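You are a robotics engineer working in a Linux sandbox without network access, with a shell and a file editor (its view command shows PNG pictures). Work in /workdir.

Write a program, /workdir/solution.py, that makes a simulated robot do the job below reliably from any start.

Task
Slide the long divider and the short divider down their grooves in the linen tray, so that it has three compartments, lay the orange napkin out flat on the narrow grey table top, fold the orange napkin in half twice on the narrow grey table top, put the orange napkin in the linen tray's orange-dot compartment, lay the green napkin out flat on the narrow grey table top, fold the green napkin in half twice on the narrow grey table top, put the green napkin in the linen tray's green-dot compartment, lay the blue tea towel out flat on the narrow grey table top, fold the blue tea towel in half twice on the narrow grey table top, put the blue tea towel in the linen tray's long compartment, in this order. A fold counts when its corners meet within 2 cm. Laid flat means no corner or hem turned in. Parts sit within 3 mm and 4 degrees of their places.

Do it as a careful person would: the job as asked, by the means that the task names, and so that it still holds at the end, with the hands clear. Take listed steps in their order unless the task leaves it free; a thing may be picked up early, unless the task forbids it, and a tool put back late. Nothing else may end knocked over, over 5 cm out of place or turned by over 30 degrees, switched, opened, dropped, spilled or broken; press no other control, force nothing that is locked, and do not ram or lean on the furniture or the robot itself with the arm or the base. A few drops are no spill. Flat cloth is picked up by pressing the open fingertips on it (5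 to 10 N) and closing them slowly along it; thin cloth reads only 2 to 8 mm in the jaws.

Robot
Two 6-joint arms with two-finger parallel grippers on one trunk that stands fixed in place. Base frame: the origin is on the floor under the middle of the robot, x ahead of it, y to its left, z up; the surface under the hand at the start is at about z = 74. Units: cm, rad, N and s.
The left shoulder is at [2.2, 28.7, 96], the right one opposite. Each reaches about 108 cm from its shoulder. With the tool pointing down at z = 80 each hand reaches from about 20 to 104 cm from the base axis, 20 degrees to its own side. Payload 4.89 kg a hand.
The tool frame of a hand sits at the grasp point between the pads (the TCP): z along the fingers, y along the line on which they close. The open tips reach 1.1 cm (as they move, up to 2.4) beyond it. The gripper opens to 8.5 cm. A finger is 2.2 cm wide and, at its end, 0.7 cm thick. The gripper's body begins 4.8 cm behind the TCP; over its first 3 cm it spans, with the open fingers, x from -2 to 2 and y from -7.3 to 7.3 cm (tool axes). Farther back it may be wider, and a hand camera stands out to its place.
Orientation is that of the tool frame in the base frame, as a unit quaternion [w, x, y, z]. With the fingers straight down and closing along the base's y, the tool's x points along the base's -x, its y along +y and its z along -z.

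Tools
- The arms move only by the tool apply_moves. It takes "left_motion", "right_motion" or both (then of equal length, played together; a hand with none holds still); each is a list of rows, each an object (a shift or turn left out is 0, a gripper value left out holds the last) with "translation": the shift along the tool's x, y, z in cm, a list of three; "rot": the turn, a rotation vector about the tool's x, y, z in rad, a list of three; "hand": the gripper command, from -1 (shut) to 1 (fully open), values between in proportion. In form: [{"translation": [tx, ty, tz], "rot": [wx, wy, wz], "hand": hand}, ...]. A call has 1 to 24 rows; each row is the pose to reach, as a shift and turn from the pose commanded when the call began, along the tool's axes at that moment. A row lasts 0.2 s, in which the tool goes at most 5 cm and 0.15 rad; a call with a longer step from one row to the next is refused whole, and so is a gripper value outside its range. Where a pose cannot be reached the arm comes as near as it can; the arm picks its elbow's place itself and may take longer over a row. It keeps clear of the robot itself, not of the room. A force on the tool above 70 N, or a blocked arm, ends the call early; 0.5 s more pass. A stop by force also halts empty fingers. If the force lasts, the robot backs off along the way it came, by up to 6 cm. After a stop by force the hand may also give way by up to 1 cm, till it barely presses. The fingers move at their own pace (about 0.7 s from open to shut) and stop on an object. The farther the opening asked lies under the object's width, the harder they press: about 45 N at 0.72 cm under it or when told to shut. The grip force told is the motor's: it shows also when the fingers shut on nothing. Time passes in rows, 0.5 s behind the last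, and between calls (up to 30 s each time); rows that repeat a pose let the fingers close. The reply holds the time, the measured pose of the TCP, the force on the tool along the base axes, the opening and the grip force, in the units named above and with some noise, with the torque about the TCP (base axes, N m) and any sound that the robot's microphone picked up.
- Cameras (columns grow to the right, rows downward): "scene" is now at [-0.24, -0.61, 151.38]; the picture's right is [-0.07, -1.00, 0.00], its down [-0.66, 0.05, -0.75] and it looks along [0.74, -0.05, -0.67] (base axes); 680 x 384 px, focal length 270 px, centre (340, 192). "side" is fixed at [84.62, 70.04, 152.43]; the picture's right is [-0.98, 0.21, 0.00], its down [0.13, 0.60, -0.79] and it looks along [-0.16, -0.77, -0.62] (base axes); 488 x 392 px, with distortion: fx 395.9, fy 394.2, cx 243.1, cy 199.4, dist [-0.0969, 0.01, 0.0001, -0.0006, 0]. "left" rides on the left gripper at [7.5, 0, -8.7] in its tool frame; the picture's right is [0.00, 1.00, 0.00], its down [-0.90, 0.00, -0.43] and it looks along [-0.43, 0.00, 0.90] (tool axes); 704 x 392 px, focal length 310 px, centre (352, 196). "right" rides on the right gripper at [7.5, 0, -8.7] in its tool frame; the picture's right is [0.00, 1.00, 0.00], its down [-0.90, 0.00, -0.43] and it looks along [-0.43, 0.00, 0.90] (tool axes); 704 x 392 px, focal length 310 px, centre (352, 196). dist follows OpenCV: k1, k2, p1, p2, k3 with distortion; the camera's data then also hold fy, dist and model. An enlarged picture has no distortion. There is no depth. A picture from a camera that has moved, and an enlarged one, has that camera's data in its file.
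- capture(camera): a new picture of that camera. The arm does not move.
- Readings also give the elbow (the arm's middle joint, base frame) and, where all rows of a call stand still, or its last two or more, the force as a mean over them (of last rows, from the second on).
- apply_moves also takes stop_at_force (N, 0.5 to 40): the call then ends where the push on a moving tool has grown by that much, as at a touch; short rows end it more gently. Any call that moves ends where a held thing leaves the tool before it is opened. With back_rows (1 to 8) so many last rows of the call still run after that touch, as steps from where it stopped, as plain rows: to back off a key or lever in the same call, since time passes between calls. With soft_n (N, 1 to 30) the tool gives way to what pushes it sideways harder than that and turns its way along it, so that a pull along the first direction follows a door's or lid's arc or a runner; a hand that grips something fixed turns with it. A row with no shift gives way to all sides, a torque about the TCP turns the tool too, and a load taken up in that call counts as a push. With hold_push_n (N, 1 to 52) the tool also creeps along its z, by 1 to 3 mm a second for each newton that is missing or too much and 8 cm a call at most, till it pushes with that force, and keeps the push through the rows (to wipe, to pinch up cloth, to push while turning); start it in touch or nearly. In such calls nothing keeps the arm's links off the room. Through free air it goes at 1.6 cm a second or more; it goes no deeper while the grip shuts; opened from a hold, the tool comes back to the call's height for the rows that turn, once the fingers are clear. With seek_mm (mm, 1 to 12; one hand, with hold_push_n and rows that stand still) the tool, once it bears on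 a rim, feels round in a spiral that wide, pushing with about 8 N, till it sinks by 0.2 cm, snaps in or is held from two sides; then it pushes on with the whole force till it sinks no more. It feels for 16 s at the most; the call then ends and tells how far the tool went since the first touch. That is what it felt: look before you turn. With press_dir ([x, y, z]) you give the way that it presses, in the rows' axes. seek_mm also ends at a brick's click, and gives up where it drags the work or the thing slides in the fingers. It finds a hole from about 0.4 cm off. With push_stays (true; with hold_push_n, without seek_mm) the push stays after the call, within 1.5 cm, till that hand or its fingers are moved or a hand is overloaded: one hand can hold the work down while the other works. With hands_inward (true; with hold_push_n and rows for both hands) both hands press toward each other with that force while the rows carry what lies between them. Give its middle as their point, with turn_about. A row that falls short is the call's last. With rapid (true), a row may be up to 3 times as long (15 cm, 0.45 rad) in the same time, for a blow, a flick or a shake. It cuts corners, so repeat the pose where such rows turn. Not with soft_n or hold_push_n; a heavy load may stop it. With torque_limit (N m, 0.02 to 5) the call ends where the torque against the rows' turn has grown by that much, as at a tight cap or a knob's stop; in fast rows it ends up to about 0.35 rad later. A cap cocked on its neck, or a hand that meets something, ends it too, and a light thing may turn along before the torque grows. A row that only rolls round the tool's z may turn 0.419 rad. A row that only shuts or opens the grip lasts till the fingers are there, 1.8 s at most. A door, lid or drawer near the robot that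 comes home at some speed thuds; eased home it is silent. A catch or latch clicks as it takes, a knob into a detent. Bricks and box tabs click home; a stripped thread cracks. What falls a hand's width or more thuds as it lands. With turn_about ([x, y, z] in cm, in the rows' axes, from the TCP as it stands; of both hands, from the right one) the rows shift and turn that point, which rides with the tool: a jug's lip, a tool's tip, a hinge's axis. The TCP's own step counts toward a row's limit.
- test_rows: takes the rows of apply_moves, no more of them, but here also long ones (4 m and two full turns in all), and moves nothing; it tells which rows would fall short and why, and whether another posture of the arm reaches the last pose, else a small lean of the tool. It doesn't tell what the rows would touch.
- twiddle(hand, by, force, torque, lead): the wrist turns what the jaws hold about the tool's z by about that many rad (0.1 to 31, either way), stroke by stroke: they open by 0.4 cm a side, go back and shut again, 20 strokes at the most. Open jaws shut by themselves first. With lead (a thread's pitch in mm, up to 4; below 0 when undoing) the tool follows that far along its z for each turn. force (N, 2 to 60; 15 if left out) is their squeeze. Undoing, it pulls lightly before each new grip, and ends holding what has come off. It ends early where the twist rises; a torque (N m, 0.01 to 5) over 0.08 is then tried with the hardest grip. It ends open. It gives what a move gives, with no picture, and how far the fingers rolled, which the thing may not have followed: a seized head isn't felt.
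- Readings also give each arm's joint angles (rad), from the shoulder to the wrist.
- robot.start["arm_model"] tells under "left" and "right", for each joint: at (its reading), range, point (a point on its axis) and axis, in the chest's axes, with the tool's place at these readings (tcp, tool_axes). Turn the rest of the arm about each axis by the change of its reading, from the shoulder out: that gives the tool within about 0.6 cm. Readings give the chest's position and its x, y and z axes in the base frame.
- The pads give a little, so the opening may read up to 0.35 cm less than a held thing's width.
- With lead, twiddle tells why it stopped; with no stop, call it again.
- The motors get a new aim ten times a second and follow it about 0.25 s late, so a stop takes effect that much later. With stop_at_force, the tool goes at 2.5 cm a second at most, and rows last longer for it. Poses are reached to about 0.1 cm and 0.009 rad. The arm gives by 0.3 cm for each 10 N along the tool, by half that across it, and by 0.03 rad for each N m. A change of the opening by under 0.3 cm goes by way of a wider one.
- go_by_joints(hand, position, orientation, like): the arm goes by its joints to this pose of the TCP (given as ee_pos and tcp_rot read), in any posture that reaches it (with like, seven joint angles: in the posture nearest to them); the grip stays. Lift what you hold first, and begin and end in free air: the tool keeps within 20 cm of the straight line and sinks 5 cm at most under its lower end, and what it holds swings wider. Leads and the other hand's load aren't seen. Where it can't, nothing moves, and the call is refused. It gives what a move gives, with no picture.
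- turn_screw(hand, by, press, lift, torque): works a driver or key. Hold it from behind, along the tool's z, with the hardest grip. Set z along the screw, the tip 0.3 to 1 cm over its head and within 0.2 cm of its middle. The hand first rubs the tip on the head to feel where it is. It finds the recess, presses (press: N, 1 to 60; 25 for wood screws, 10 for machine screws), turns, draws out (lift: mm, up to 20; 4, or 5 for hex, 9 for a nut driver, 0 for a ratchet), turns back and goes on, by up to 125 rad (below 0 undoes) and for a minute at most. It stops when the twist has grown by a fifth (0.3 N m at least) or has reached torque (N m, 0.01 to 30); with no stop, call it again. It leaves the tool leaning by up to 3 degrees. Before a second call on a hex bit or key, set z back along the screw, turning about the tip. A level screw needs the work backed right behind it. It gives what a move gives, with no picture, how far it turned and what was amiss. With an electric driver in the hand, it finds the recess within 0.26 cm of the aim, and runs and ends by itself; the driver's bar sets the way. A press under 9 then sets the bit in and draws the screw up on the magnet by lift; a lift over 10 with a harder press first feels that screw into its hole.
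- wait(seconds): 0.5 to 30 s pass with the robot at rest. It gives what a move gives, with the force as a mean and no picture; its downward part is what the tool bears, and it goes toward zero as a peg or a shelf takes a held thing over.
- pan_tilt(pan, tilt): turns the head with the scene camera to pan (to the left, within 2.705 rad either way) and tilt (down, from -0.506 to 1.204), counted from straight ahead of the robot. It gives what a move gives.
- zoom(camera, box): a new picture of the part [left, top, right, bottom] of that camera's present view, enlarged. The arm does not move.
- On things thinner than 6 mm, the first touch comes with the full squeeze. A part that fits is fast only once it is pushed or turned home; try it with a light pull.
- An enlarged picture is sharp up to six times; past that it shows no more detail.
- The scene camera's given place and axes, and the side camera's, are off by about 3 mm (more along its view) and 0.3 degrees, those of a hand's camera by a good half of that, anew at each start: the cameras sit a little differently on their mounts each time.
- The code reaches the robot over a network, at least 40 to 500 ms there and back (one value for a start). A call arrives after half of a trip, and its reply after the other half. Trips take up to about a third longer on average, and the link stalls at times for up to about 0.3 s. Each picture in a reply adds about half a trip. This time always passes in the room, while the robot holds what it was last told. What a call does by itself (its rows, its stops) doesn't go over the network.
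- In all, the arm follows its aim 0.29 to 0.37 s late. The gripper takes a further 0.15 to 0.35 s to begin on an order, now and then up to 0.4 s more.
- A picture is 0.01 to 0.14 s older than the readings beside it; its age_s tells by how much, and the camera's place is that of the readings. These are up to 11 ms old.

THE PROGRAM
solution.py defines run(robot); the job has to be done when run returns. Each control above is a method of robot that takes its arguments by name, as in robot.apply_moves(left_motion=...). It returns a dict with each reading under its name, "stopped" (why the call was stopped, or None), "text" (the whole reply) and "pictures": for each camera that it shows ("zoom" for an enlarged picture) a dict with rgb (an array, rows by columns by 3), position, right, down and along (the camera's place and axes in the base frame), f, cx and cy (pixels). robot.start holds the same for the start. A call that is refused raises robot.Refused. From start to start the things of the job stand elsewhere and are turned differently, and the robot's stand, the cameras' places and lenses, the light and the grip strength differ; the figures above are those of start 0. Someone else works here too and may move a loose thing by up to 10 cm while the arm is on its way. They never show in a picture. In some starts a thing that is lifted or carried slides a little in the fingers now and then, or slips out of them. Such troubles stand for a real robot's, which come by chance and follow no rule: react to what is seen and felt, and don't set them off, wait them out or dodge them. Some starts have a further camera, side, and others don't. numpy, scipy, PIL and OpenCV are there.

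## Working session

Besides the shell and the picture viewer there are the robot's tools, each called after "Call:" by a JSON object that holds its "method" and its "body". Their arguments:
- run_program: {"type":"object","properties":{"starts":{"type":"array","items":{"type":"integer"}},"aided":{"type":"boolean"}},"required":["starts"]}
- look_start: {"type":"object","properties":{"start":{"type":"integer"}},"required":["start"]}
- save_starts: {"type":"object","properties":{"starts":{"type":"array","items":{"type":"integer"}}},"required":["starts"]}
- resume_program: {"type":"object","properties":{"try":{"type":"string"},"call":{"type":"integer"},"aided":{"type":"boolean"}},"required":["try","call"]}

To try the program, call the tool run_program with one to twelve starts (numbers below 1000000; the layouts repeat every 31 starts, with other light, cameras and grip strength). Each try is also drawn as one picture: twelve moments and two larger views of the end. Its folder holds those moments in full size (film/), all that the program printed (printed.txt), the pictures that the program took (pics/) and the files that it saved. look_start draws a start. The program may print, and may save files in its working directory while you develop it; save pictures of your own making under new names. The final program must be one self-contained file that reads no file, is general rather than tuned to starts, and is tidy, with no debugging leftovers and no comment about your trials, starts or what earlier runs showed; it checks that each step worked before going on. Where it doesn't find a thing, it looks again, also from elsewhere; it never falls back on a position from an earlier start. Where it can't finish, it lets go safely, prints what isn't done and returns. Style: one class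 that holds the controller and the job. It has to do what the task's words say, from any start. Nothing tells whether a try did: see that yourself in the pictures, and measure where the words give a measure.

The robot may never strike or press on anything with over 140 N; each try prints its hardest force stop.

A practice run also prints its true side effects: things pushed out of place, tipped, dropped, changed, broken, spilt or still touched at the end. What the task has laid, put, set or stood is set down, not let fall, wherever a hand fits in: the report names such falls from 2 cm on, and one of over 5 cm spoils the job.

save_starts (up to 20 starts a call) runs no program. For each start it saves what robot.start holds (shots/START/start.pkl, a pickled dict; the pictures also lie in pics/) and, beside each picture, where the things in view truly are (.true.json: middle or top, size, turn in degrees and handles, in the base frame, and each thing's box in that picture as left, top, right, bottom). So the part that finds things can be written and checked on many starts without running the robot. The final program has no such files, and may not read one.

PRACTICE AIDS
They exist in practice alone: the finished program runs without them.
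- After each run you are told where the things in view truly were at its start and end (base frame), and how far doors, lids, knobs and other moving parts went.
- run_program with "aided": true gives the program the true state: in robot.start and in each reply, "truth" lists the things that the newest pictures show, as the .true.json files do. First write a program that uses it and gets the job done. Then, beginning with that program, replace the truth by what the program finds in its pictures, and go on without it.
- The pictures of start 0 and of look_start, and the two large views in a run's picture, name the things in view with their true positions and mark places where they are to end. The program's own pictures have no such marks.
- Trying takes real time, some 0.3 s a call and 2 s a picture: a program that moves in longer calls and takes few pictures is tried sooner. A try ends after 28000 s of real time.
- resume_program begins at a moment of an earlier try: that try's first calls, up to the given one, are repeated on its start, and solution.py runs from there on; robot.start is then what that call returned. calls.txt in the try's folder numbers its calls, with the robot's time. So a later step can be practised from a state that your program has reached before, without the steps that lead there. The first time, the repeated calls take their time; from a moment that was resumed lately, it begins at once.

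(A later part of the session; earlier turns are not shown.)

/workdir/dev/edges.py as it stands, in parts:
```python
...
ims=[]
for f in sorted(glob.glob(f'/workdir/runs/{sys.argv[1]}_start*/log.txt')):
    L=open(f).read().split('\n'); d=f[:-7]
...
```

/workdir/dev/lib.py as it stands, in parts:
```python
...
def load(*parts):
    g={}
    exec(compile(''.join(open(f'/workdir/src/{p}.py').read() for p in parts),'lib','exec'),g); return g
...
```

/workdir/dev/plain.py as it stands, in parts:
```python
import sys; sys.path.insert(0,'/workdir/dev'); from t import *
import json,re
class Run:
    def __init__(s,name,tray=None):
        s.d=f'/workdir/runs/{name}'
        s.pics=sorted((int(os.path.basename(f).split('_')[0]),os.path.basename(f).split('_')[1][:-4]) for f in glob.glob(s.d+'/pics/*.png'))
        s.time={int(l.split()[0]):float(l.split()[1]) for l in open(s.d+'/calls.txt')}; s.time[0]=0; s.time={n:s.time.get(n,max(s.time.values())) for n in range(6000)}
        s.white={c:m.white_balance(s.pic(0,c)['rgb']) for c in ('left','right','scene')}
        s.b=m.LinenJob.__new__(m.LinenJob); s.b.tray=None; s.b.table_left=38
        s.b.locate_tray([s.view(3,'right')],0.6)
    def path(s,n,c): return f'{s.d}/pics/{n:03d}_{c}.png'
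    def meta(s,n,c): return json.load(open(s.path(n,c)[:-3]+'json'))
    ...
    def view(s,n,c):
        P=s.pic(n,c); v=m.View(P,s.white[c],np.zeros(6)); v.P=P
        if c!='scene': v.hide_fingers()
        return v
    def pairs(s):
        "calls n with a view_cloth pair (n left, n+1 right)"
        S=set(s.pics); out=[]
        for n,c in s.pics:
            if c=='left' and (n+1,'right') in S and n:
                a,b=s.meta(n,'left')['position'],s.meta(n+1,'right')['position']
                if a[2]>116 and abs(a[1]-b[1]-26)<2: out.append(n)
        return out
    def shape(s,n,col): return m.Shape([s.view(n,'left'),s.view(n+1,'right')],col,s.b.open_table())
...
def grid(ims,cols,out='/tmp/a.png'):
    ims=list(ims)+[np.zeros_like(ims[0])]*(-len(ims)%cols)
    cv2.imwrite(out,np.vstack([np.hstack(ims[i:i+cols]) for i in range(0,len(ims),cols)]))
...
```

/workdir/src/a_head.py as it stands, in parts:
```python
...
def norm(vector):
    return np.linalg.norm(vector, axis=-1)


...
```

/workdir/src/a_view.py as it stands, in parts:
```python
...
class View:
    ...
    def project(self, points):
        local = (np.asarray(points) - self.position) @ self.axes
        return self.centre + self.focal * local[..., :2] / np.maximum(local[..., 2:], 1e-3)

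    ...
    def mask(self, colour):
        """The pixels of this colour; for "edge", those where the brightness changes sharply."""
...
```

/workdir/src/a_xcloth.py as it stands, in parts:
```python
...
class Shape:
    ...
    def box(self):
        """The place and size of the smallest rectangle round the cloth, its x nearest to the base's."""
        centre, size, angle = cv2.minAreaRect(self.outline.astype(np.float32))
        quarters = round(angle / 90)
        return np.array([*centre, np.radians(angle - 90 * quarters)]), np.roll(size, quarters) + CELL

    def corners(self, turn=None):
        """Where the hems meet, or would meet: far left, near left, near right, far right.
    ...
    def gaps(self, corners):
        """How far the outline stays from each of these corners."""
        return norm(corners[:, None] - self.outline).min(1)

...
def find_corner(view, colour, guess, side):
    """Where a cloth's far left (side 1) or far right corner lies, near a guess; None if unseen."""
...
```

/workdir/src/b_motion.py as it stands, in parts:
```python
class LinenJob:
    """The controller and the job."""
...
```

View /tmp/a.png

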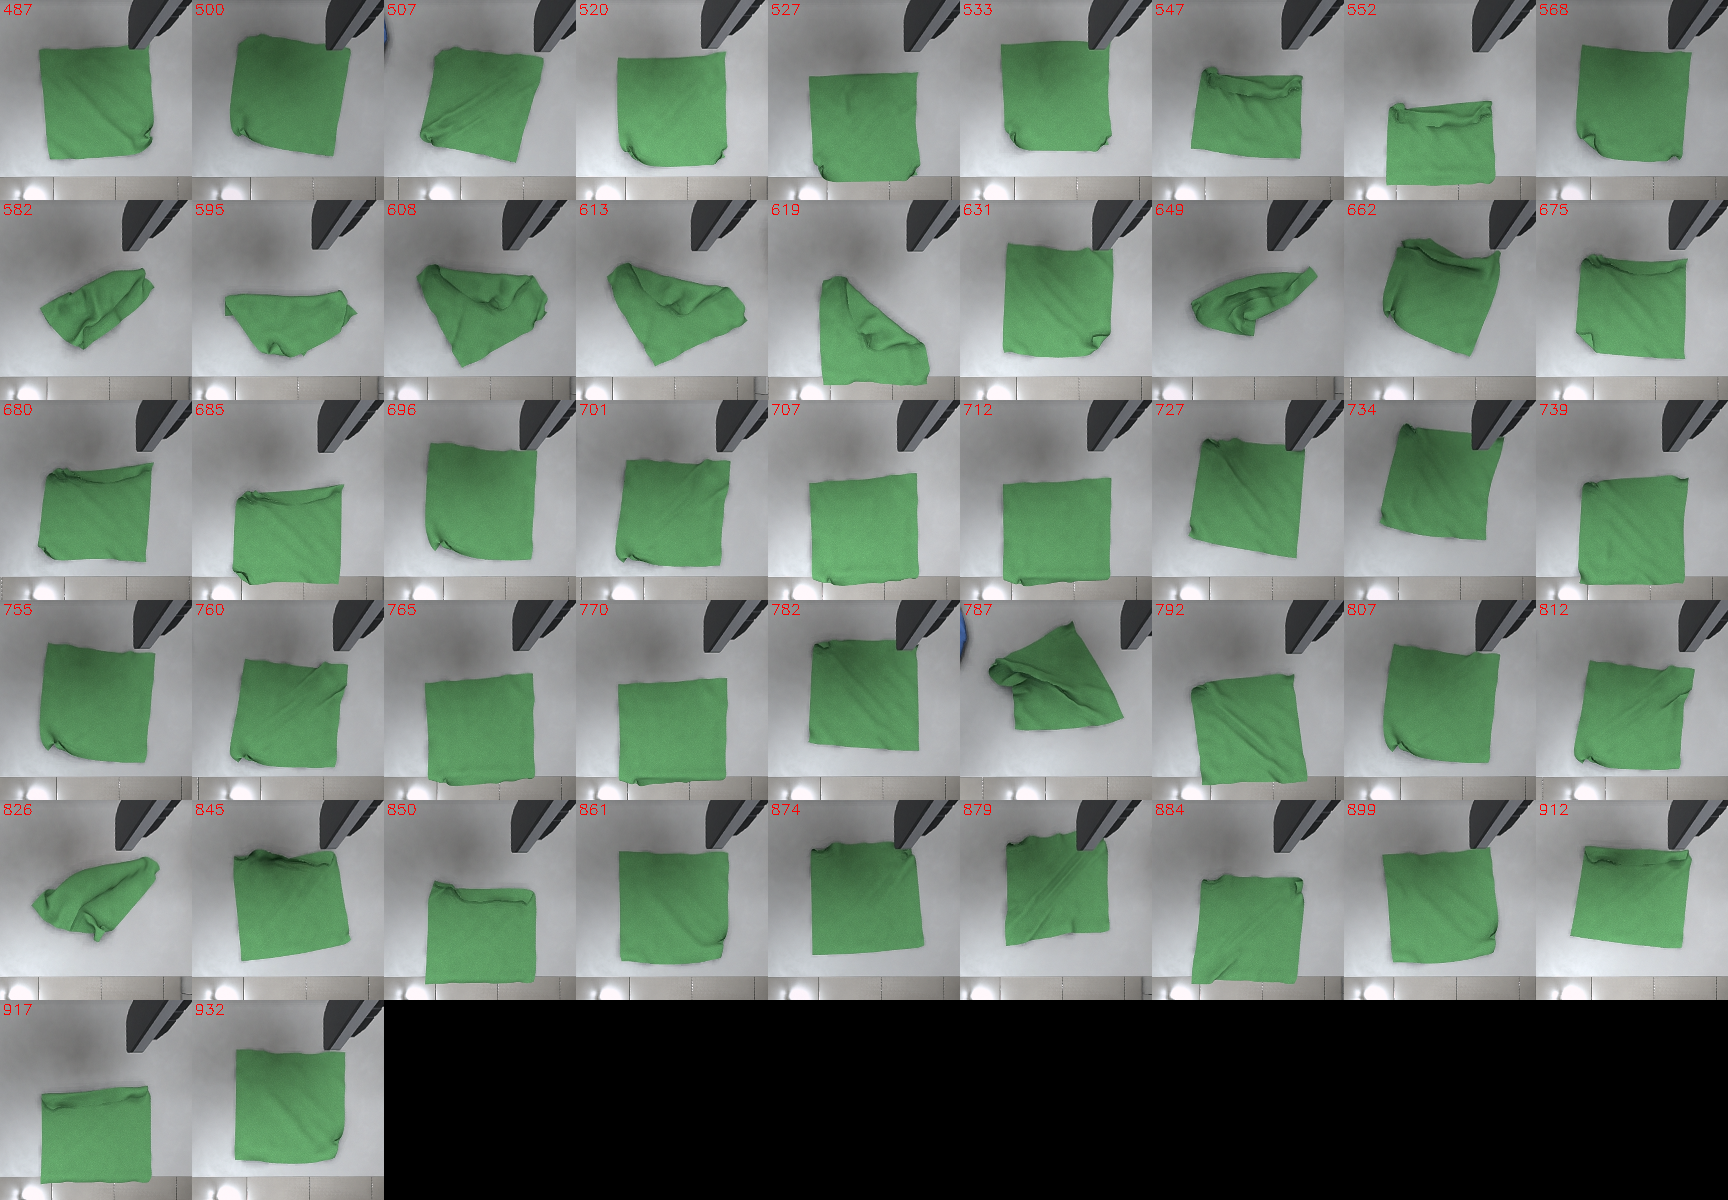

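```bash
cd /workdir && python3 dev/plain.py 034_start74 green 1900 4400 | awk '$3>0.88' | head -70; cat > /tmp/t7.py <<'E'
import sys; sys.path.insert(0,'/workdir/dev'); from plain import *
R=Run('034_start74'); ims=[]
for n in (487,500,520,568,631,696,701,707,755,807,861,899,932):
    s=R.shape(n,'green'); c=s.corners(); k=s.gaps(c).argmax()
    if n in (861,899,932,487): k=2
    row=[]
    for v in s.views:
        X,Y=np.meshgrid(np.arange(5,-5,-0.05)+c[k,0]+2*np.sign(s.centre-c[k])[0],np.arange(5,-5,-0.05)+c[k,1]+2*np.sign(s.centre-c[k])[1],indexing='ij')
        P=v.project(np.stack([X,Y,np.full_like(X,74.3)],-1)).astype(np.float32)
        im=np.ascontiguousarray(np.clip(cv2.remap(v.rgb,P[...,0],P[...,1],cv2.INTER_CUBIC)[:,:,::-1]*330,0,255).astype(np.uint8)); cv2.putText(im,str(n),(2,14),0,0.5,(0,0,255),1); ims.append(im)
grid(ims,8,'/tmp/b.png')
E
python3 /tmp/t7.py
```

```text
976 1978 0.93 [27.  27.5 25.3 26.8] [0.6 0.7 1.2 0.4] front 63.8 
1010 2043 0.94 [27.3 27.7 24.8 27.2] [0.6 0.8 1.1 0.8] front 64.5 
1036 2102 0.92 [25.7 27.3 27.2 25.6] [1.1 0.4 0.9 2. ] front 64.5 hem
1070 2175 0.92 [26.  27.7 24.6 27.4] [0.3 1.  2.1 0.5] front 65.2 
1188 2422 0.92 [26.8 25.1 26.4 27.5] [0.7 2.2 1.8 0.5] front 64.5 hem
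1195 2438 0.89 [27.  26.1 25.2 26.7] [0.6 1.6 1.7 0.4] front 61.3 
1228 2507 0.93 [27.  26.  26.3 27.8] [0.6 2.4 1.8 0.5] front 63.0 hem
1235 2524 0.9 [27.  26.4 25.2 26.5] [0.6 0.9 1.7 0.3] front 59.8 
1241 2534 0.91 [27.3 26.8 25.3 26.5] [0.6 1.4 1.7 0.4] front 66.5 
1274 2606 0.93 [27.2 25.8 26.4 27.4] [0.5 2.  1.8 0.4] front 63.5 hem
1410 2892 0.95 [26.2 27.5 27.  26. ] [0.9 0.6 1.4 1.4] front 66.8 hem
1424 2921 0.89 [26.3 27.4 26.2 25.3] [1.2 0.7 0.6 1.2] front 57.8 hem
1435 2942 0.94 [26.6 28.  27.  25.2] [0.6 1.  2.  0.4] front 64.3 hem
1459 2996 0.95 [26.2 27.8 27.5 26.6] [0.8 0.5 0.5 1.8] front 65.8 hem
1469 3014 0.89 [25.7 27.  27.1 25.6] [0.8 0.9 0.7 1.6] front 58.0 hem
1480 3034 0.93 [27.1 27.8 25.7 26. ] [0.5 0.8 1.6 0.7] front 64.0 
1493 3061 0.89 [27.  27.3 25.7 25.5] [0.4 0.8 1.7 1. ] front 66.2 hem
1513 3105 0.93 [26.1 27.6 27.3 26.1] [0.8 0.5 0.7 1.6] front 65.5 hem
1526 3131 0.89 [26.2 27.2 26.5 25.7] [0.6 0.7 0.7 1.6] front 58.3 hem
1541 3159 0.93 [27.1 28.2 26.1 25.6] [0.4 0.8 2.  0.8] front 64.3 hem
1551 3181 0.89 [27.1 27.4 26.  25. ] [0.3 1.3 1.  0.6] front 58.4 hem
1563 3205 0.93 [25.8 28.  27.7 25.7] [0.5 0.5 0.8 1.8] front 64.0 hem
1595 3271 0.91 [25.8 26.8 25.7 27.2] [0.4 1.2 2.2 1.3] front 66.0 
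1633 3346 0.91 [25.9 27.6 25.5 27.1] [0.6 1.3 2.  0.6] front 65.0 
1666 3419 0.94 [26.8 27.5 25.7 27.2] [0.6 1.  2.3 0.5] front 64.8 
1711 3506 0.93 [26.9 27.6 25.4 27. ] [0.4 0.8 2.3 1. ] front 62.3 
1724 3537 0.9 [26.4 25.1 26.4 27.2] [1.8 2.3 1.1 0.6] front 64.0 hem
1771 3639 0.92 [26.6 26.9 25.6 27.2] [0.8 2.1 0.9 0.5] front 64.8 
1800 3703 0.95 [27.5 26.5 26.  27.4] [0.9 2.  1.  0.4] front 64.0 hem
1882 3860 0.94 [27.1 27.9 25.4 26.7] [0.4 0.5 0.8 0.9] front 63.8 
1901 3898 0.92 [27.2 25.9 26.4 27.3] [1.1 1.4 0.9 0.4] front 62.8 hem
1921 3939 0.93 [27.1 25.1 27.1 27.5] [0.7 1.9 1.4 0.6] front 64.3 hem
1933 3965 0.89 [27.  26.  25.6 26.8] [0.6 1.7 1.3 0.6] front 57.8 
1948 3992 0.93 [26.  26.8 27.  27.4] [1.2 0.3 0.7 0.8] front 64.5 hem
1958 4017 0.9 [25.7 26.1 26.3 27.6] [0.9 0.6 0.7 0.8] front 58.3 hem
1969 4036 0.92 [26.8 25.8 26.5 27.2] [0.7 2.2 0.7 0.6] front 65.0 hem
1987 4073 0.93 [27.1 26.5 26.3 27.5] [1.  1.4 0.7 0.7] front 64.8 hem
2007 4117 0.95 [27.2 27.4 25.7 27.3] [0.8 1.8 0.9 1. ] front 65.2 
2018 4134 0.91 [27.  26.5 26.2 24.1] [0.7 2.4 2.  0.9] front 61.3 hem
```

View /tmp/b.png

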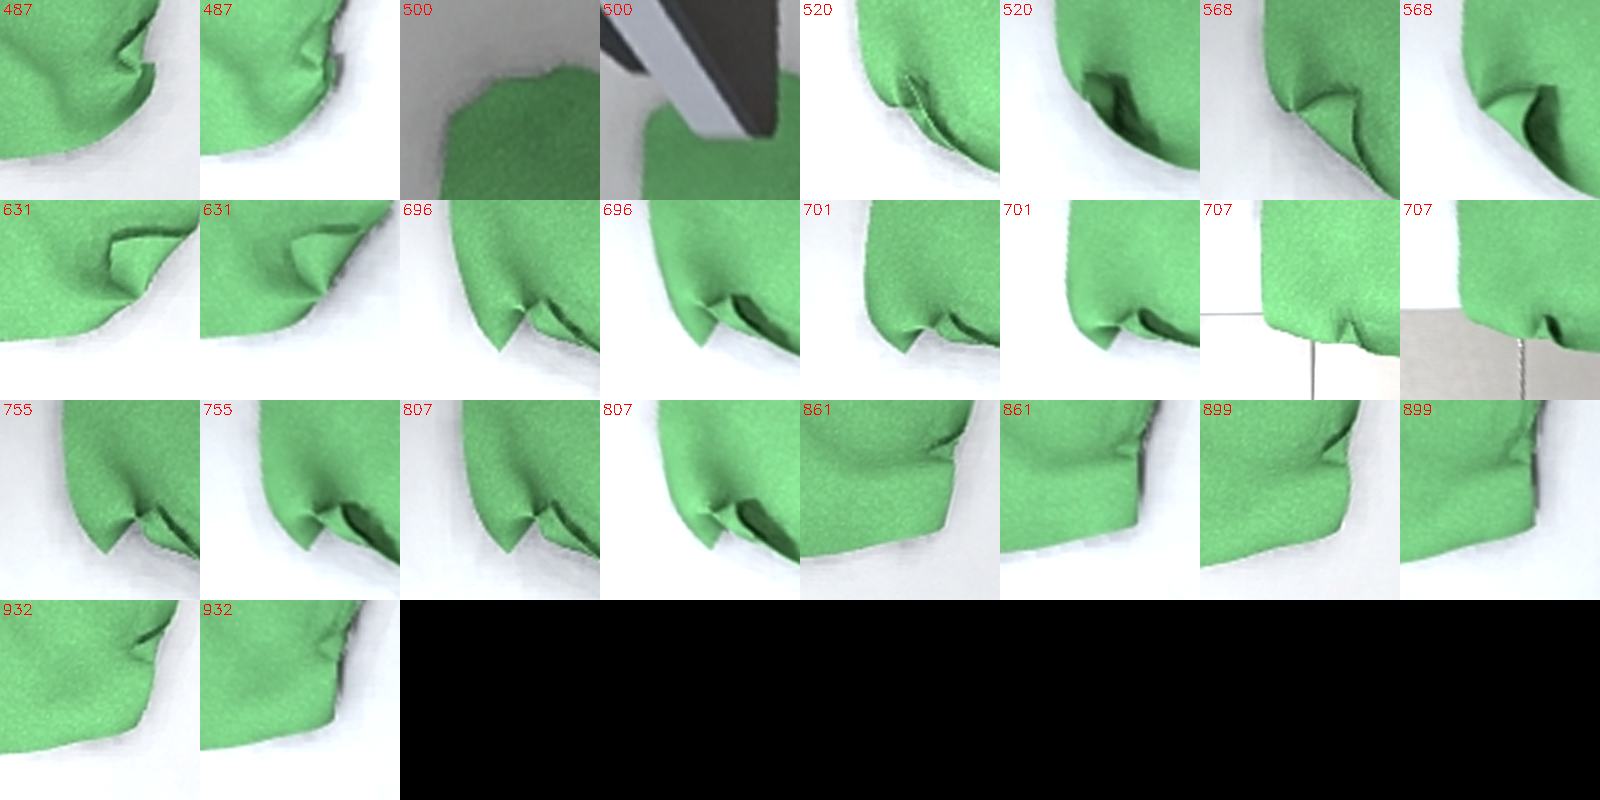

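```bash
cd /workdir && cat > /tmp/t8.py <<'E'
import sys; sys.path.insert(0,'/workdir/dev'); from plain import *
R=Run(sys.argv[1]); t0,t1=float(sys.argv[2]),float(sys.argv[3]); cams=sys.argv[4].split(',') if len(sys.argv)>4 else ['right']
ims=[]
for n,c in R.pics:
    if t0<=R.time[n]<=t1 and c in cams:
        im=cv2.resize(cv2.imread(R.path(n,c)),(422,235),interpolation=cv2.INTER_AREA); cv2.putText(im,f'{n} {R.time[n]:.0f}s',(2,14),0,0.5,(0,0,255),1); ims.append(im)
print(len(ims)); grid(ims[:28],4)
E
cp /tmp/t8.py dev/pics.py; python3 dev/pics.py 034_start72 1300 1750
```

```text
30
```

View /tmp/a.png

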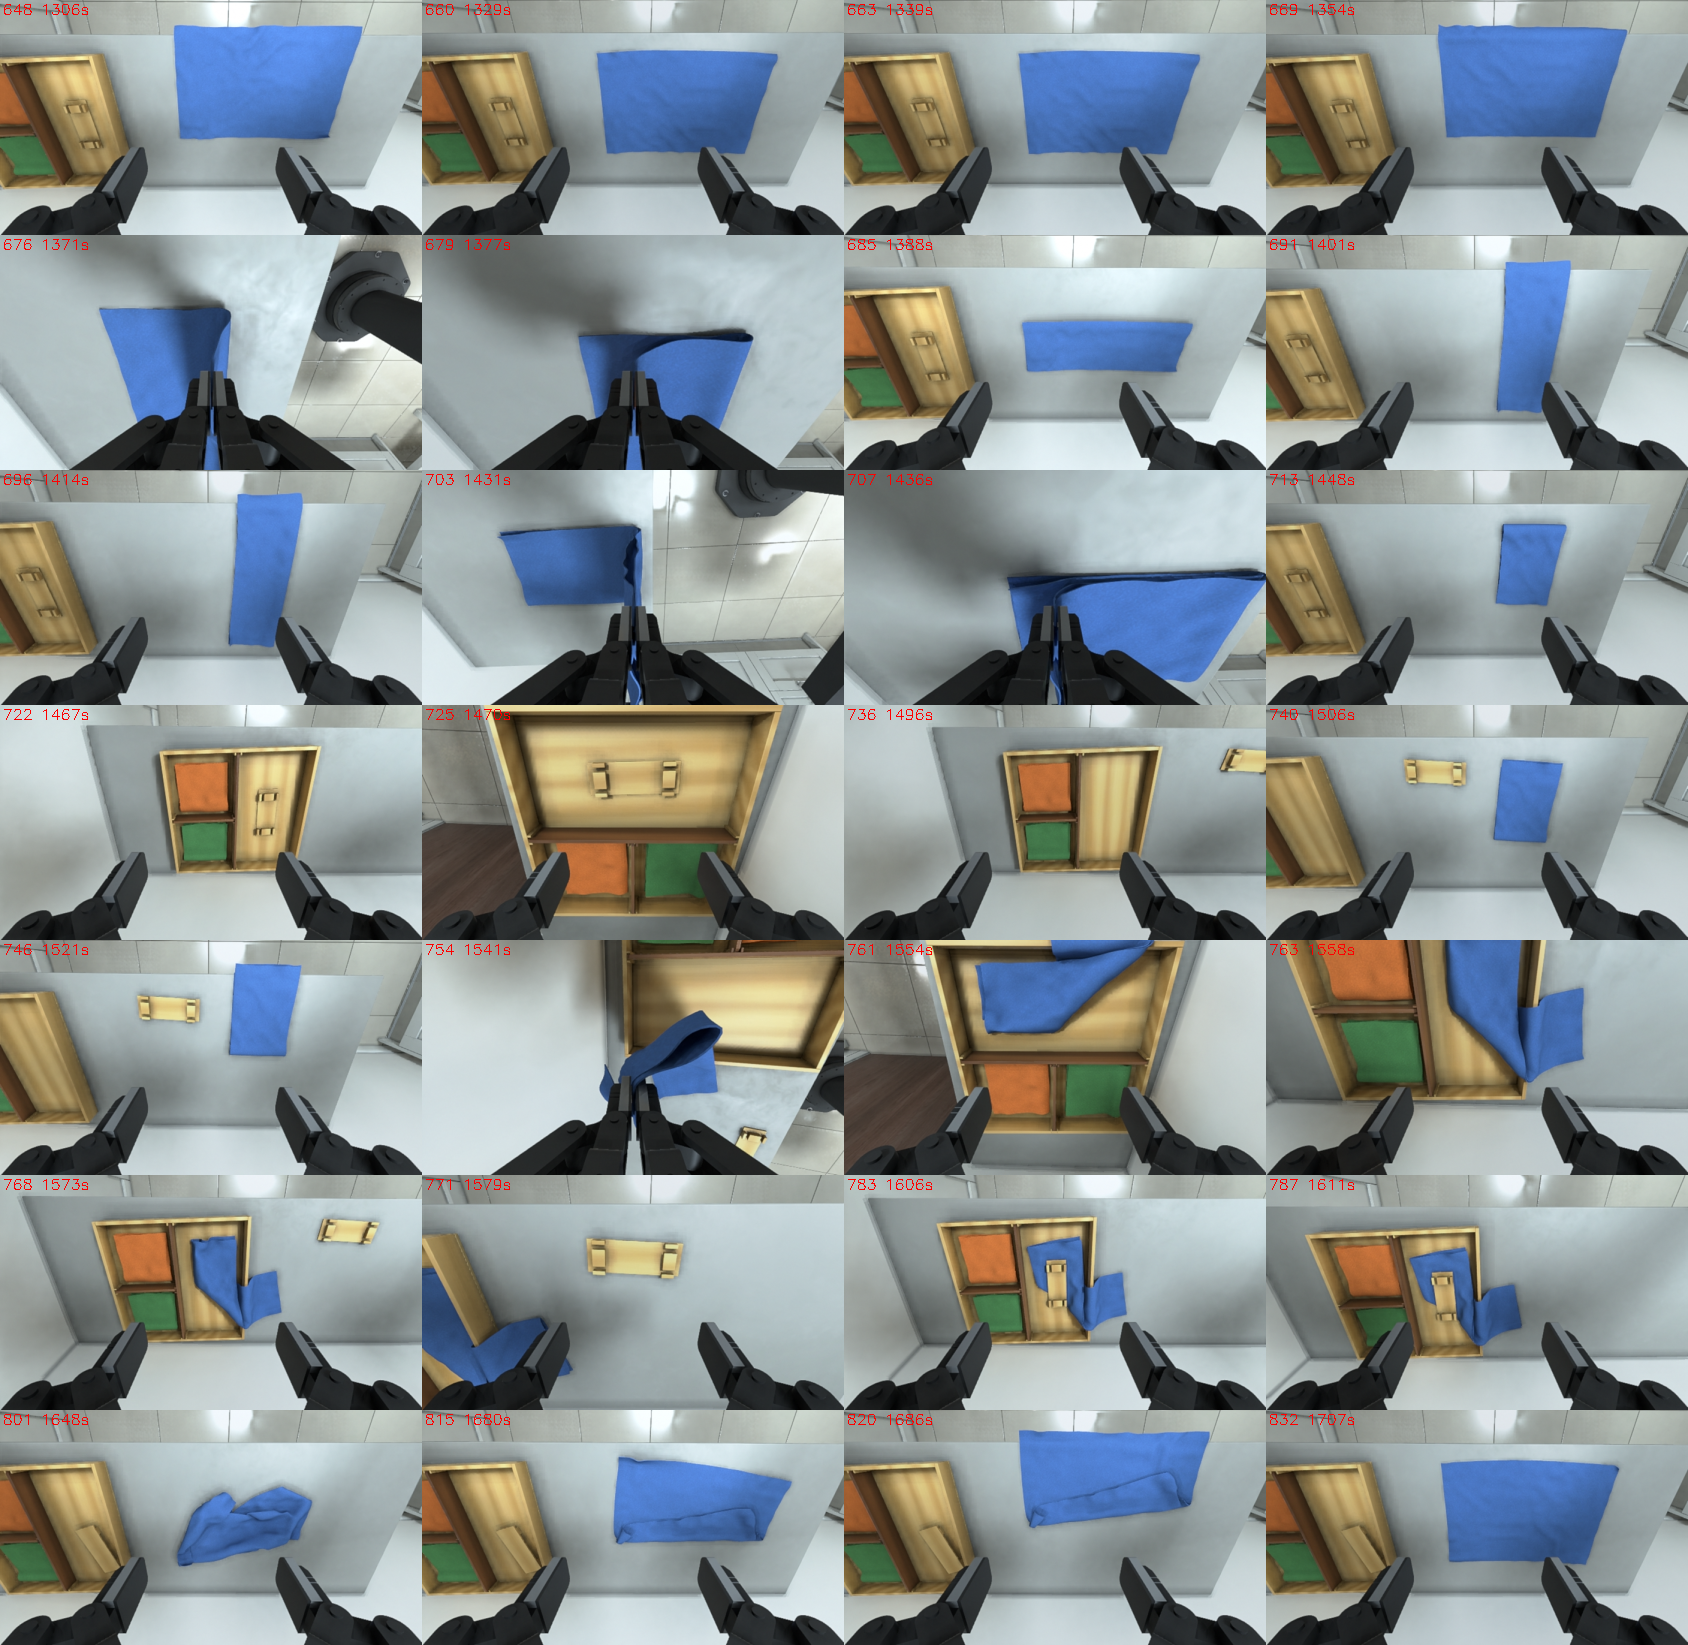

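```bash
cd /workdir && grep -h -A12 '> stow' runs/033_start*/log.txt | grep ' grip ' | awk '{print $(NF-2)}' | tr '\n' ' '; echo; for d in runs/033_start*; do awk '/> stow/{c=$7; f=1} f&&/ grip /{printf "%s %s; ", c, $(NF-2); f=0}' $d/log.txt; echo; done; cat > /tmp/t9.py <<'E'
import sys; sys.path.insert(0,'/workdir/dev'); from plain import *
ims=[]
for st in range(70,82):
    if st==74: continue
    R=Run(f'034_start{st}'); P=R.pairs(); seq=[]
    for n in P:
        if R.time[n]<600: continue
        if st==72 and not 1400<R.time[n]<1540: continue
        if st!=72 and st!=73 and n<P[-6]: continue
        try: s=R.shape(n,'blue')
        except m.Trouble: continue
        b=s.box()[1]
        if abs(b[0]-21.5)<2.5 and abs(b[1]-15)<1.5 and s.area>0.85*b.prod(): seq.append((n,s))
    for n,s in seq:
        c=s.corners(0.0); print(st,n,round(R.time[n]),m.norm(c-np.roll(c,1,0)).round(1),'nearx',c[1:3,0].round(1))
        if c[1:3,0].min()<59.6:
          for v in s.views:
            X,Y=np.meshgrid(np.arange(64,55,-0.05),np.arange(10,-10,-0.05)+s.centre[1],indexing='ij')
            Q=v.project(np.stack([X,Y,np.full_like(X,74.3)],-1)).astype(np.float32)
            im=np.ascontiguousarray(np.clip(cv2.remap(v.rgb,Q[...,0],Q[...,1],cv2.INTER_CUBIC)[:,:,::-1]*280,0,255).astype(np.uint8)); cv2.putText(im,f'{st} {n}',(2,14),0,0.5,(0,0,255),1); cv2.line(im,(0,90),(30,90),(0,0,255)); ims.append(im)
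grid(ims,4)
E
python3 /tmp/t9.py
```

```text
0.36 0.33 0.44 0.31 0.31 0.42 0.3 0.31 0.39 0.27 0.32 0.4 0.33 0.33 0.42 0.34 0.31 0.4 0.33 0.32 0.29 0.31 0.4 0.31 0.34 0.39 0.36 0.3 0.47 0.38 0.32 0.4 
orange 0.36; green 0.33; blue 0.44; 
orange 0.31; green 0.31; blue 0.42; 
orange 0.3; green 0.31; blue 0.39; 
orange 0.27; green 0.32; blue 0.4; 
orange 0.33; green 0.33; blue 0.42; 
orange 0.34; green 0.31; blue 0.4; 
orange 0.33; green 0.32; 
orange 0.29; green 0.31; blue 0.4; 
orange 0.31; green 0.34; blue 0.39; 
orange 0.36; green 0.3; blue 0.47; 

orange 0.38; green 0.32; blue 0.4; 
70 575 1216 [15.1 22.8 15.  22. ] nearx [64.4 63.9]
70 602 1216 [14.9 22.  14.8 22.1] nearx [65.7 64.6]
70 608 1216 [15.  21.8 14.8 22.2] nearx [58.3 57.9]
71 666 1430 [15.3 22.8 15.3 22. ] nearx [64.4 63.4]
71 693 1430 [15.3 22.1 15.2 22.1] nearx [65.9 64.7]
71 699 1430 [15.  22.  15.  22.2] nearx [58.1 57.9]
72 712 1445 [15.  22.5 15.2 22. ] nearx [64.6 64.6]
72 739 1505 [15.  22.5 15.3 22.6] nearx [65.9 65.1]
72 745 1514 [15.2 22.5 15.  22.3] nearx [58.1 58.1]
73 636 1458 [15.  22.5 15.3 22.3] nearx [63.9 63.6]
73 664 1531 [15.3 22.5 15.2 22.8] nearx [65.1 64.4]
73 670 1542 [15.1 22.3 15.  22.8] nearx [58.1 57.9]
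73 964 2231 [15.3 22.7 15.  22. ] nearx [63.7 63.9]
73 990 2231 [15.3 22.5 15.2 22.5] nearx [65.1 64.9]
73 996 2231 [15.3 22.3 15.2 22.5] nearx [57.9 57.9]
75 781 1853 [15.  22.5 15.3 22.3] nearx [64.1 63.9]
75 808 1853 [15.4 22.5 15.3 22.3] nearx [65.1 64.9]
75 814 1853 [15.3 22.5 15.2 22.3] nearx [57.9 58.1]
76 887 2076 [15.3 22.5 15.3 22. ] nearx [64.6 64.4]
76 914 2076 [15.5 22.5 15.3 22.8] nearx [65.6 64.9]
76 920 2076 [15.5 22.2 15.3 22.5] nearx [58.1 58.1]
77 672 1297 [15.  22.5 15.3 22. ] nearx [64.6 64.4]
77 699 1297 [15.3 22.7 15.1 22.6] nearx [65.4 64.9]
77 705 1297 [15.5 22.3 15.  22.5] nearx [58.4 58.4]
78 598 1182 [15.  22.3 15.2 22. ] nearx [64.1 64.1]
78 625 1182 [15.  22.2 15.3 22. ] nearx [64.6 64.6]
78 631 1182 [15.2 22.  15.  22. ] nearx [57.9 58.1]
79 619 1434 [14.8 22.7 15.2 22. ] nearx [65.5 64.9]
79 646 1434 [15.1 22.1 14.8 22.3] nearx [66.8 65.6]
79 652 1434 [15.  22.  14.8 22. ] nearx [58.1 58.1]
80 780 1732 [14.8 22.  15.3 22.6] nearx [63.9 64.2]
80 807 1732 [15.3 22.3 15.  22. ] nearx [64.6 65.1]
80 813 1732 [15.  22.3 15.  22. ] nearx [58.1 58.6]
81 868 1759 [15.8 22.8 15.3 22.5] nearx [64.6 64.1]
81 894 1759 [15.2 22.5 15.7 22.8] nearx [65.1 64.6]
81 901 1759 [15.3 22.5 15.8 22.8] nearx [57.9 57.9]
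```

View /tmp/a.png

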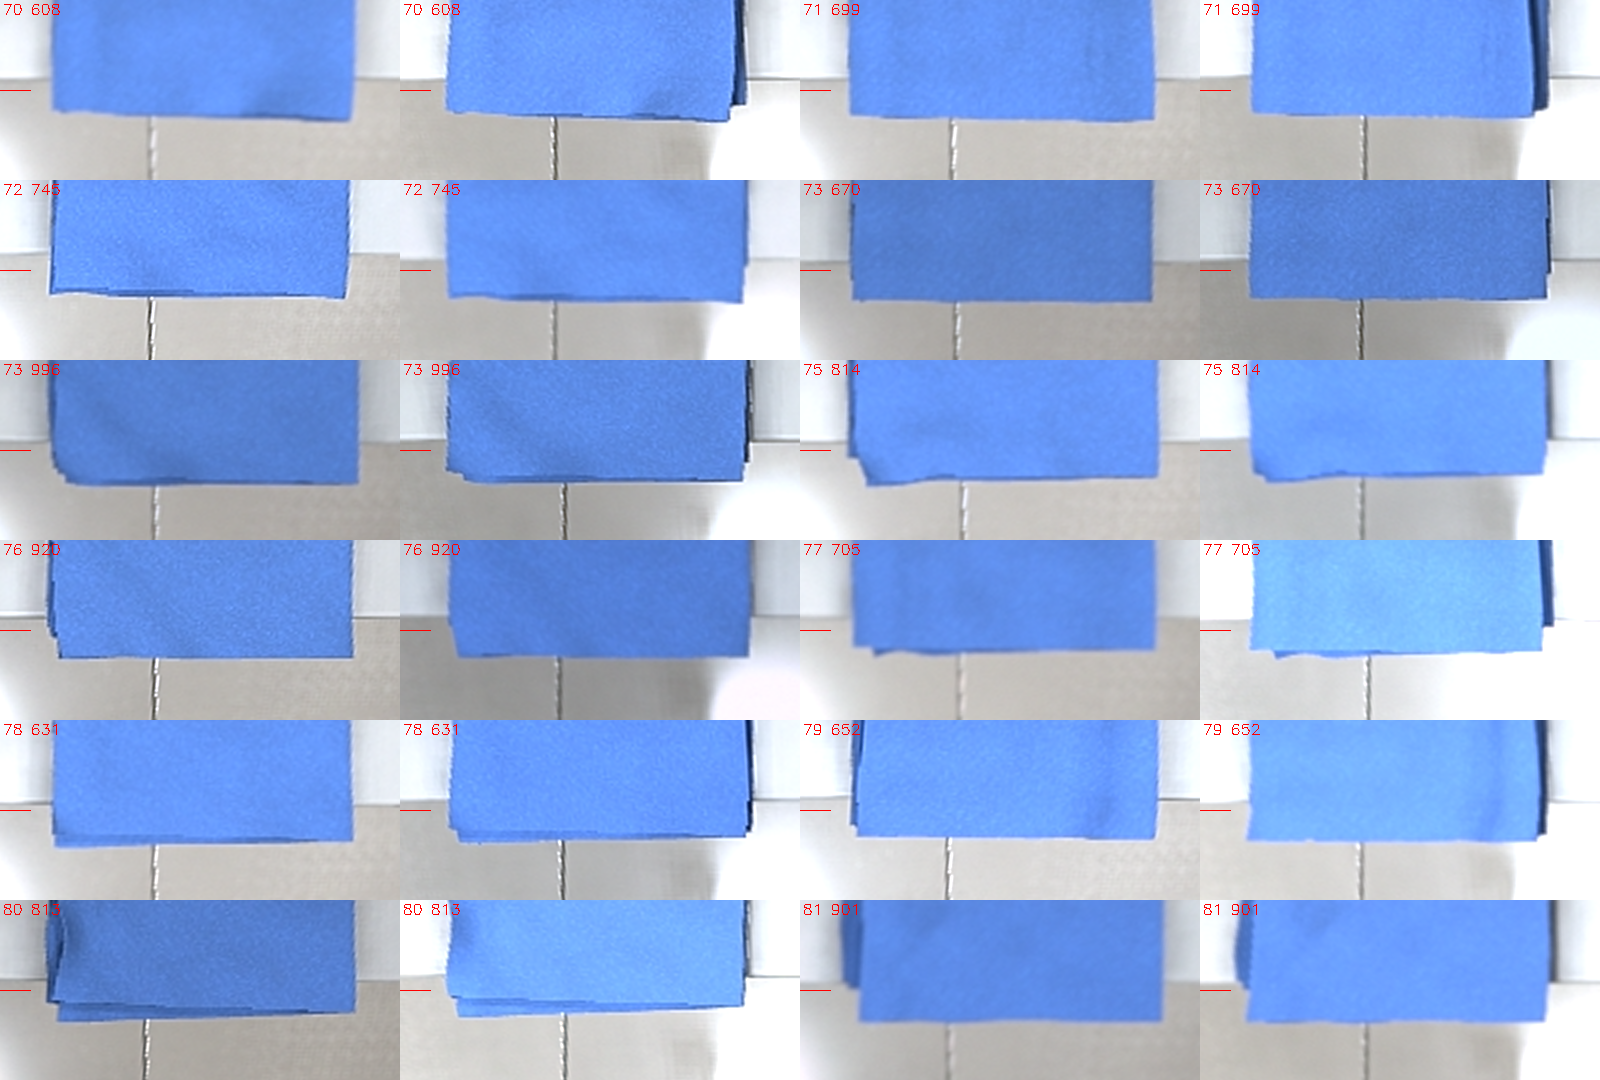

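```bash
cd /workdir && python3 - <<'E'
s=open('dev/plain.py').read()
s=s.replace("s.b=m.LinenJob.__new__","""caps=[int(l.split()[0]) for l in open(s.d+'/calls.txt') if 'capture' in l or 'zoom' in l]; own=[n for n,c in s.pics if n]
        if len(caps)==len(own): T=dict(s.time); s.call=dict(zip(own,caps)); s.time.update({n:T[k] for n,k in zip(own,caps)})
        s.b=m.LinenJob.__new__""")
open('dev/plain.py','w').write(s)
E
cat > dev/over.py <<'E'
import sys; sys.path.insert(0,'/workdir/dev'); from plain import *
res={}
for d in sorted(glob.glob(f'/workdir/runs/{sys.argv[1]}_start*'))[int(sys.argv[2])::2]:
    R=Run(os.path.basename(d)); P=R.pairs(); hands=[(n,c) for n,c in R.pics if c in('left','right')]
    for n in P:
        i=hands.index((n,'left'))
        if i<6: continue
        (a,ca),(b,cb)=hands[i-2:i]
        if (ca,cb)!=('left','right') or b!=a+1 or max(R.meta(a,ca)['position'][2],R.meta(b,cb)['position'][2])>95: continue
        va,vb=R.view(a,ca),R.view(b,cb)
        col=max(('orange','green','blue'),key=lambda c:va.mask(c)[150:,200:500].sum()+vb.mask(c)[150:,200:500].sum())
        try: s=R.shape(n,col)
        except m.Trouble: continue
        c=s.corners(); far=c[[0,3]]
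        seen=[m.find_corner(v,col,g,side) for v,g,side in zip((va,vb),far,(1,-1))]
        if any(x is None for x in seen): continue
        seen=np.array(seen); w=m.norm(c[1]-c[2]); L=m.norm(far-c[1:3])
        print(os.path.basename(d)[-2:],col,1 if w>20 else 2,*np.round([*(far-seen)[:,0],*(far-seen)[:,1],*L,*(seen-c[1:3])[:,0]],2),flush=True)
E
for r in 033 034; do (python3 dev/over.py $r 0 > /tmp/o${r}_0.txt &  python3 dev/over.py $r 1 > /tmp/o${r}_1.txt; wait); done; python3 - <<'E'
import numpy as np
np.set_printoptions(precision=2,suppress=True,linewidth=160)
for r in ('033','034'):
    L=[l.split() for k in (0,1) for l in open(f'/tmp/o{r}_{k}.txt')]
    for f in '12':
        for col in ('orange','green','blue'):
            a=np.array([[float(x) for x in l[3:]] for l in L if l[1]==col and l[2]==f])
            print(r,'fold',f,col,len(a),'over',np.median(a[:,:2],0),a[:,:2].std(0),'side',np.median(a[:,2:4],0),'len',np.median(a[:,4:6],0),'bottom',np.median(a[:,6:],0))
E
```

```text
033 fold 1 orange 12 over [0.23 0.  ] [0.62 0.6 ] side [ 0.  -0.2] len [13.66 13.52] bottom [13.32 13.37]
033 fold 1 green 10 over [0.7  0.35] [0.62 0.53] side [ 0.15 -0.08] len [13.68 13.53] bottom [12.98 13.29]
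033 fold 1 blue 11 over [0.6 0.7] [0.36 0.35] side [ 0.2 -0.1] len [14.99 14.78] bottom [14.14 14.21]
033 fold 2 orange 12 over [1.15 1.  ] [0.35 0.67] side [ 0.15 -0.05] len [13.88 13.96] bottom [12.88 12.7 ]
033 fold 2 green 11 over [1.4 1.6] [0.55 0.56] side [0.4 0. ] len [13.99 13.87] bottom [12.67 12.1 ]
033 fold 2 blue 11 over [1.5 1.3] [0.59 0.6 ] side [ 0.2 -0.1] len [22.25 22.06] bottom [20.8  20.98]
034 fold 1 orange 12 over [0.15 0.3 ] [0.45 0.6 ] side [-0.05 -0.3 ] len [13.54 13.5 ] bottom [13.34 13.26]
034 fold 1 green 12 over [0.45 0.25] [0.54 0.48] side [-0.1 -0.2] len [13.56 13.61] bottom [13.09 13.37]
034 fold 1 blue 18 over [0.9 0.8] [0.27 0.52] side [ 0.25 -0.35] len [14.96 15.  ] bottom [14.02 14.16]
034 fold 2 orange 12 over [1.45 1.65] [0.47 0.59] side [ 0.25 -0.2 ] len [13.75 13.95] bottom [12.21 12.16]
034 fold 2 green 12 over [1.8 1.5] [0.51 0.38] side [ 0.15 -0.3 ] len [14.03 13.75] bottom [12.33 12.33]
034 fold 2 blue 18 over [2.1 1.7] [0.42 0.46] side [ 0.2 -0.5] len [22.51 22.07] bottom [20.23 20.32]
```

```bash
cd /workdir && cat > dev/nearedge.py <<'E'
import sys; sys.path.insert(0,'/workdir/dev'); from plain import *
ims=[]
for d in sorted(glob.glob(f'/workdir/runs/{sys.argv[1]}_start*')):
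    R=Run(os.path.basename(d)); P=R.pairs(); hands=[(n,c) for n,c in R.pics if c in('left','right')]
    for n in P:
        i=hands.index((n+1,'right'))
        if i+1>=len(hands) or hands[i+1][1]!='right' or R.meta(*hands[i+1])['position'][1]>-30: continue
        for cloth in m.CLOTHS:
            if cloth.colour not in sys.argv[2]: continue
            try: s=R.shape(n,cloth.colour)
            except m.Trouble: continue
            if s.outline[:,0].min()>59.6 or s.area>0.3*np.prod(cloth.size): continue
            row=[]
            for v,side in zip(s.views,(1,-1)):
                X,Y=np.meshgrid(np.arange(63,56,-0.04),np.arange(2.5,-2.5,-0.04)+s.centre[1]+side*(min(cloth.size)/4-0.7),indexing='ij')
                Q=v.project(np.stack([X,Y,np.full_like(X,74.3)],-1)).astype(np.float32)
                row.append(np.clip(cv2.remap(v.rgb,Q[...,0],Q[...,1],cv2.INTER_CUBIC)[:,:,::-1]*280,0,255).astype(np.uint8))
            im=np.ascontiguousarray(np.hstack(row)); cv2.putText(im,f'{d[-2:]} {n}',(2,14),0,0.5,(0,0,255),1)
            for x in (59.5,58.5,57.5): cv2.line(im,(110,int((63-x)*25)),(140,int((63-x)*25)),(0,0,255))
            ims.append(im)
grid(ims,6)
E
python3 dev/nearedge.py 034 orange,green
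```

```text
(no output)
```

View /tmp/a.png

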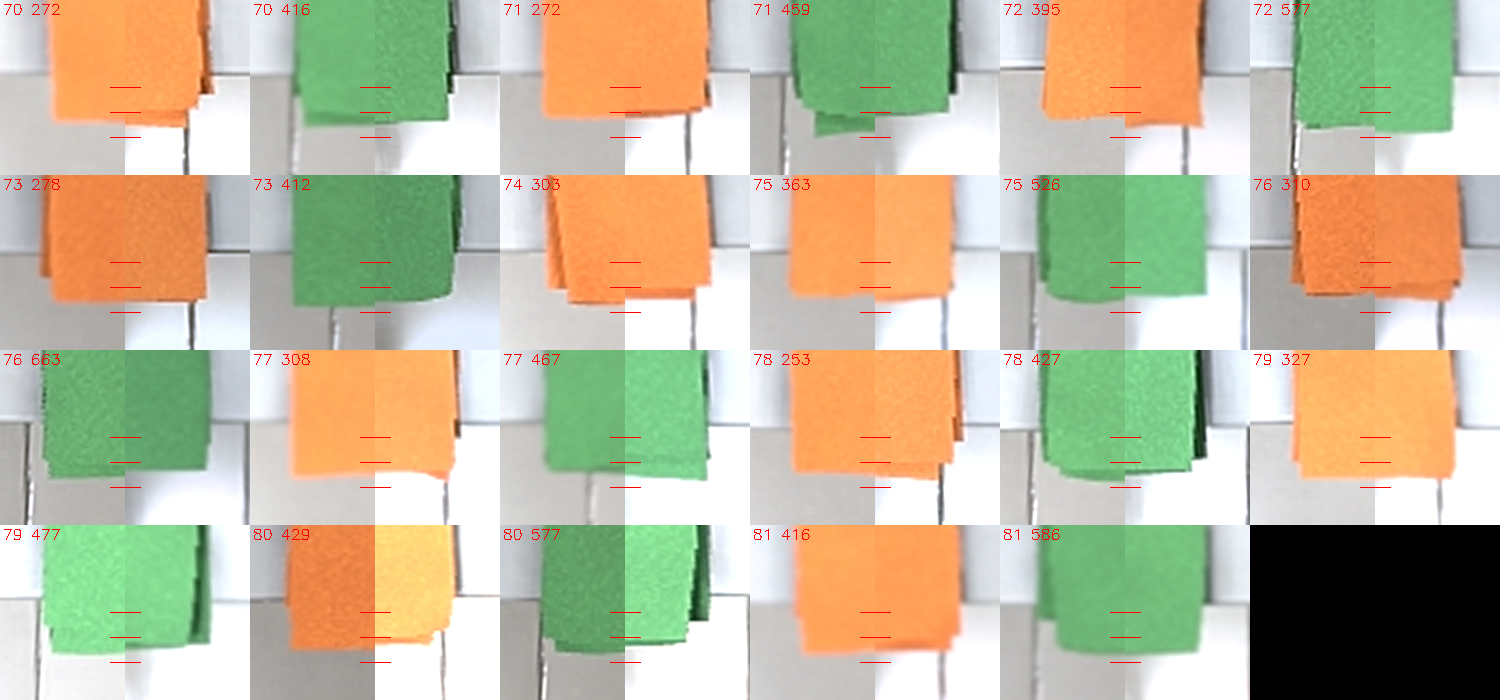

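```bash
cd /workdir && cat > /tmp/t10.py <<'E'
import glob,json,re,collections,numpy as np
D=collections.defaultdict(list)
for d in sorted(glob.glob('/workdir/runs/03[013]_start*')):
    col=None; mode=None; nf=0; ctx={}
    for l in open(d+'/log.txt'):
        w=l.split()
        if len(w)<6 or not w[3].startswith('p'): continue
        if w[4]=='>' and w[5] in('fold','stow','relay','spread'):
            mode=w[5]; col=w[6] if len(w)>6 else col
        if w[4]=='SEE': width=l
        if w[4]=='grip' and mode in('fold','stow'):
            g=[float(x) for x in re.findall(r'gap (\S+)',l)]; ys=[float(x.split(',')[1]) for x in re.findall(r'[lr] \[(\S+)\]',l)]
            k=mode+('' if mode=='stow' else '1' if abs(ys[0]-ys[-1])>18 else '2')
            D[col,k,'grip']+=g
            p=int(w[3][1:])+1
            for f in glob.glob(f'{d}/p{p:03d}_*.json'):
                n=json.load(open(f))['now']; D[col,k,'lifted']+=[n['right_finger_gap']]+([n['left_finger_gap']] if mode=='fold' else [])
            mode=None
for k in sorted(D): print(k,len(D[k]),np.percentile(D[k],(0,5,50,95,100)).round(2))
E
python3 /tmp/t10.py
```

```text
('blue', 'fold1', 'grip') 64 [0.13 0.15 0.19 0.96 1.15]
('blue', 'fold1', 'lifted') 64 [0.13 0.15 0.18 1.01 1.06]
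('blue', 'fold2', 'grip') 64 [0.2  0.21 0.25 0.29 0.32]
('blue', 'fold2', 'lifted') 64 [0.2  0.21 0.24 0.28 0.32]
('blue', 'stow', 'grip') 30 [0.39 0.39 0.44 0.51 0.53]
('blue', 'stow', 'lifted') 30 [0.34 0.38 0.41 0.47 0.5 ]
('green', 'fold1', 'grip') 60 [0.13 0.13 0.17 0.84 1.04]
('green', 'fold1', 'lifted') 60 [0.13 0.13 0.16 0.24 1.03]
('green', 'fold2', 'grip') 60 [0.17 0.18 0.2  0.26 1.22]
('green', 'fold2', 'lifted') 60 [0.17 0.18 0.2  0.22 0.24]
('green', 'stow', 'grip') 30 [0.29 0.3  0.34 0.39 0.4 ]
('green', 'stow', 'lifted') 30 [0.25 0.27 0.32 0.37 0.38]
('orange', 'fold1', 'grip') 66 [0.11 0.13 0.16 1.05 1.3 ]
('orange', 'fold1', 'lifted') 66 [0.11 0.13 0.16 0.85 1.29]
('orange', 'fold2', 'grip') 66 [0.16 0.18 0.2  0.25 0.77]
('orange', 'fold2', 'lifted') 66 [0.16 0.17 0.2  0.23 0.25]
('orange', 'stow', 'grip') 33 [0.23 0.26 0.33 0.39 0.41]
('orange', 'stow', 'lifted') 33 [0.23 0.27 0.32 0.39 0.4 ]
```

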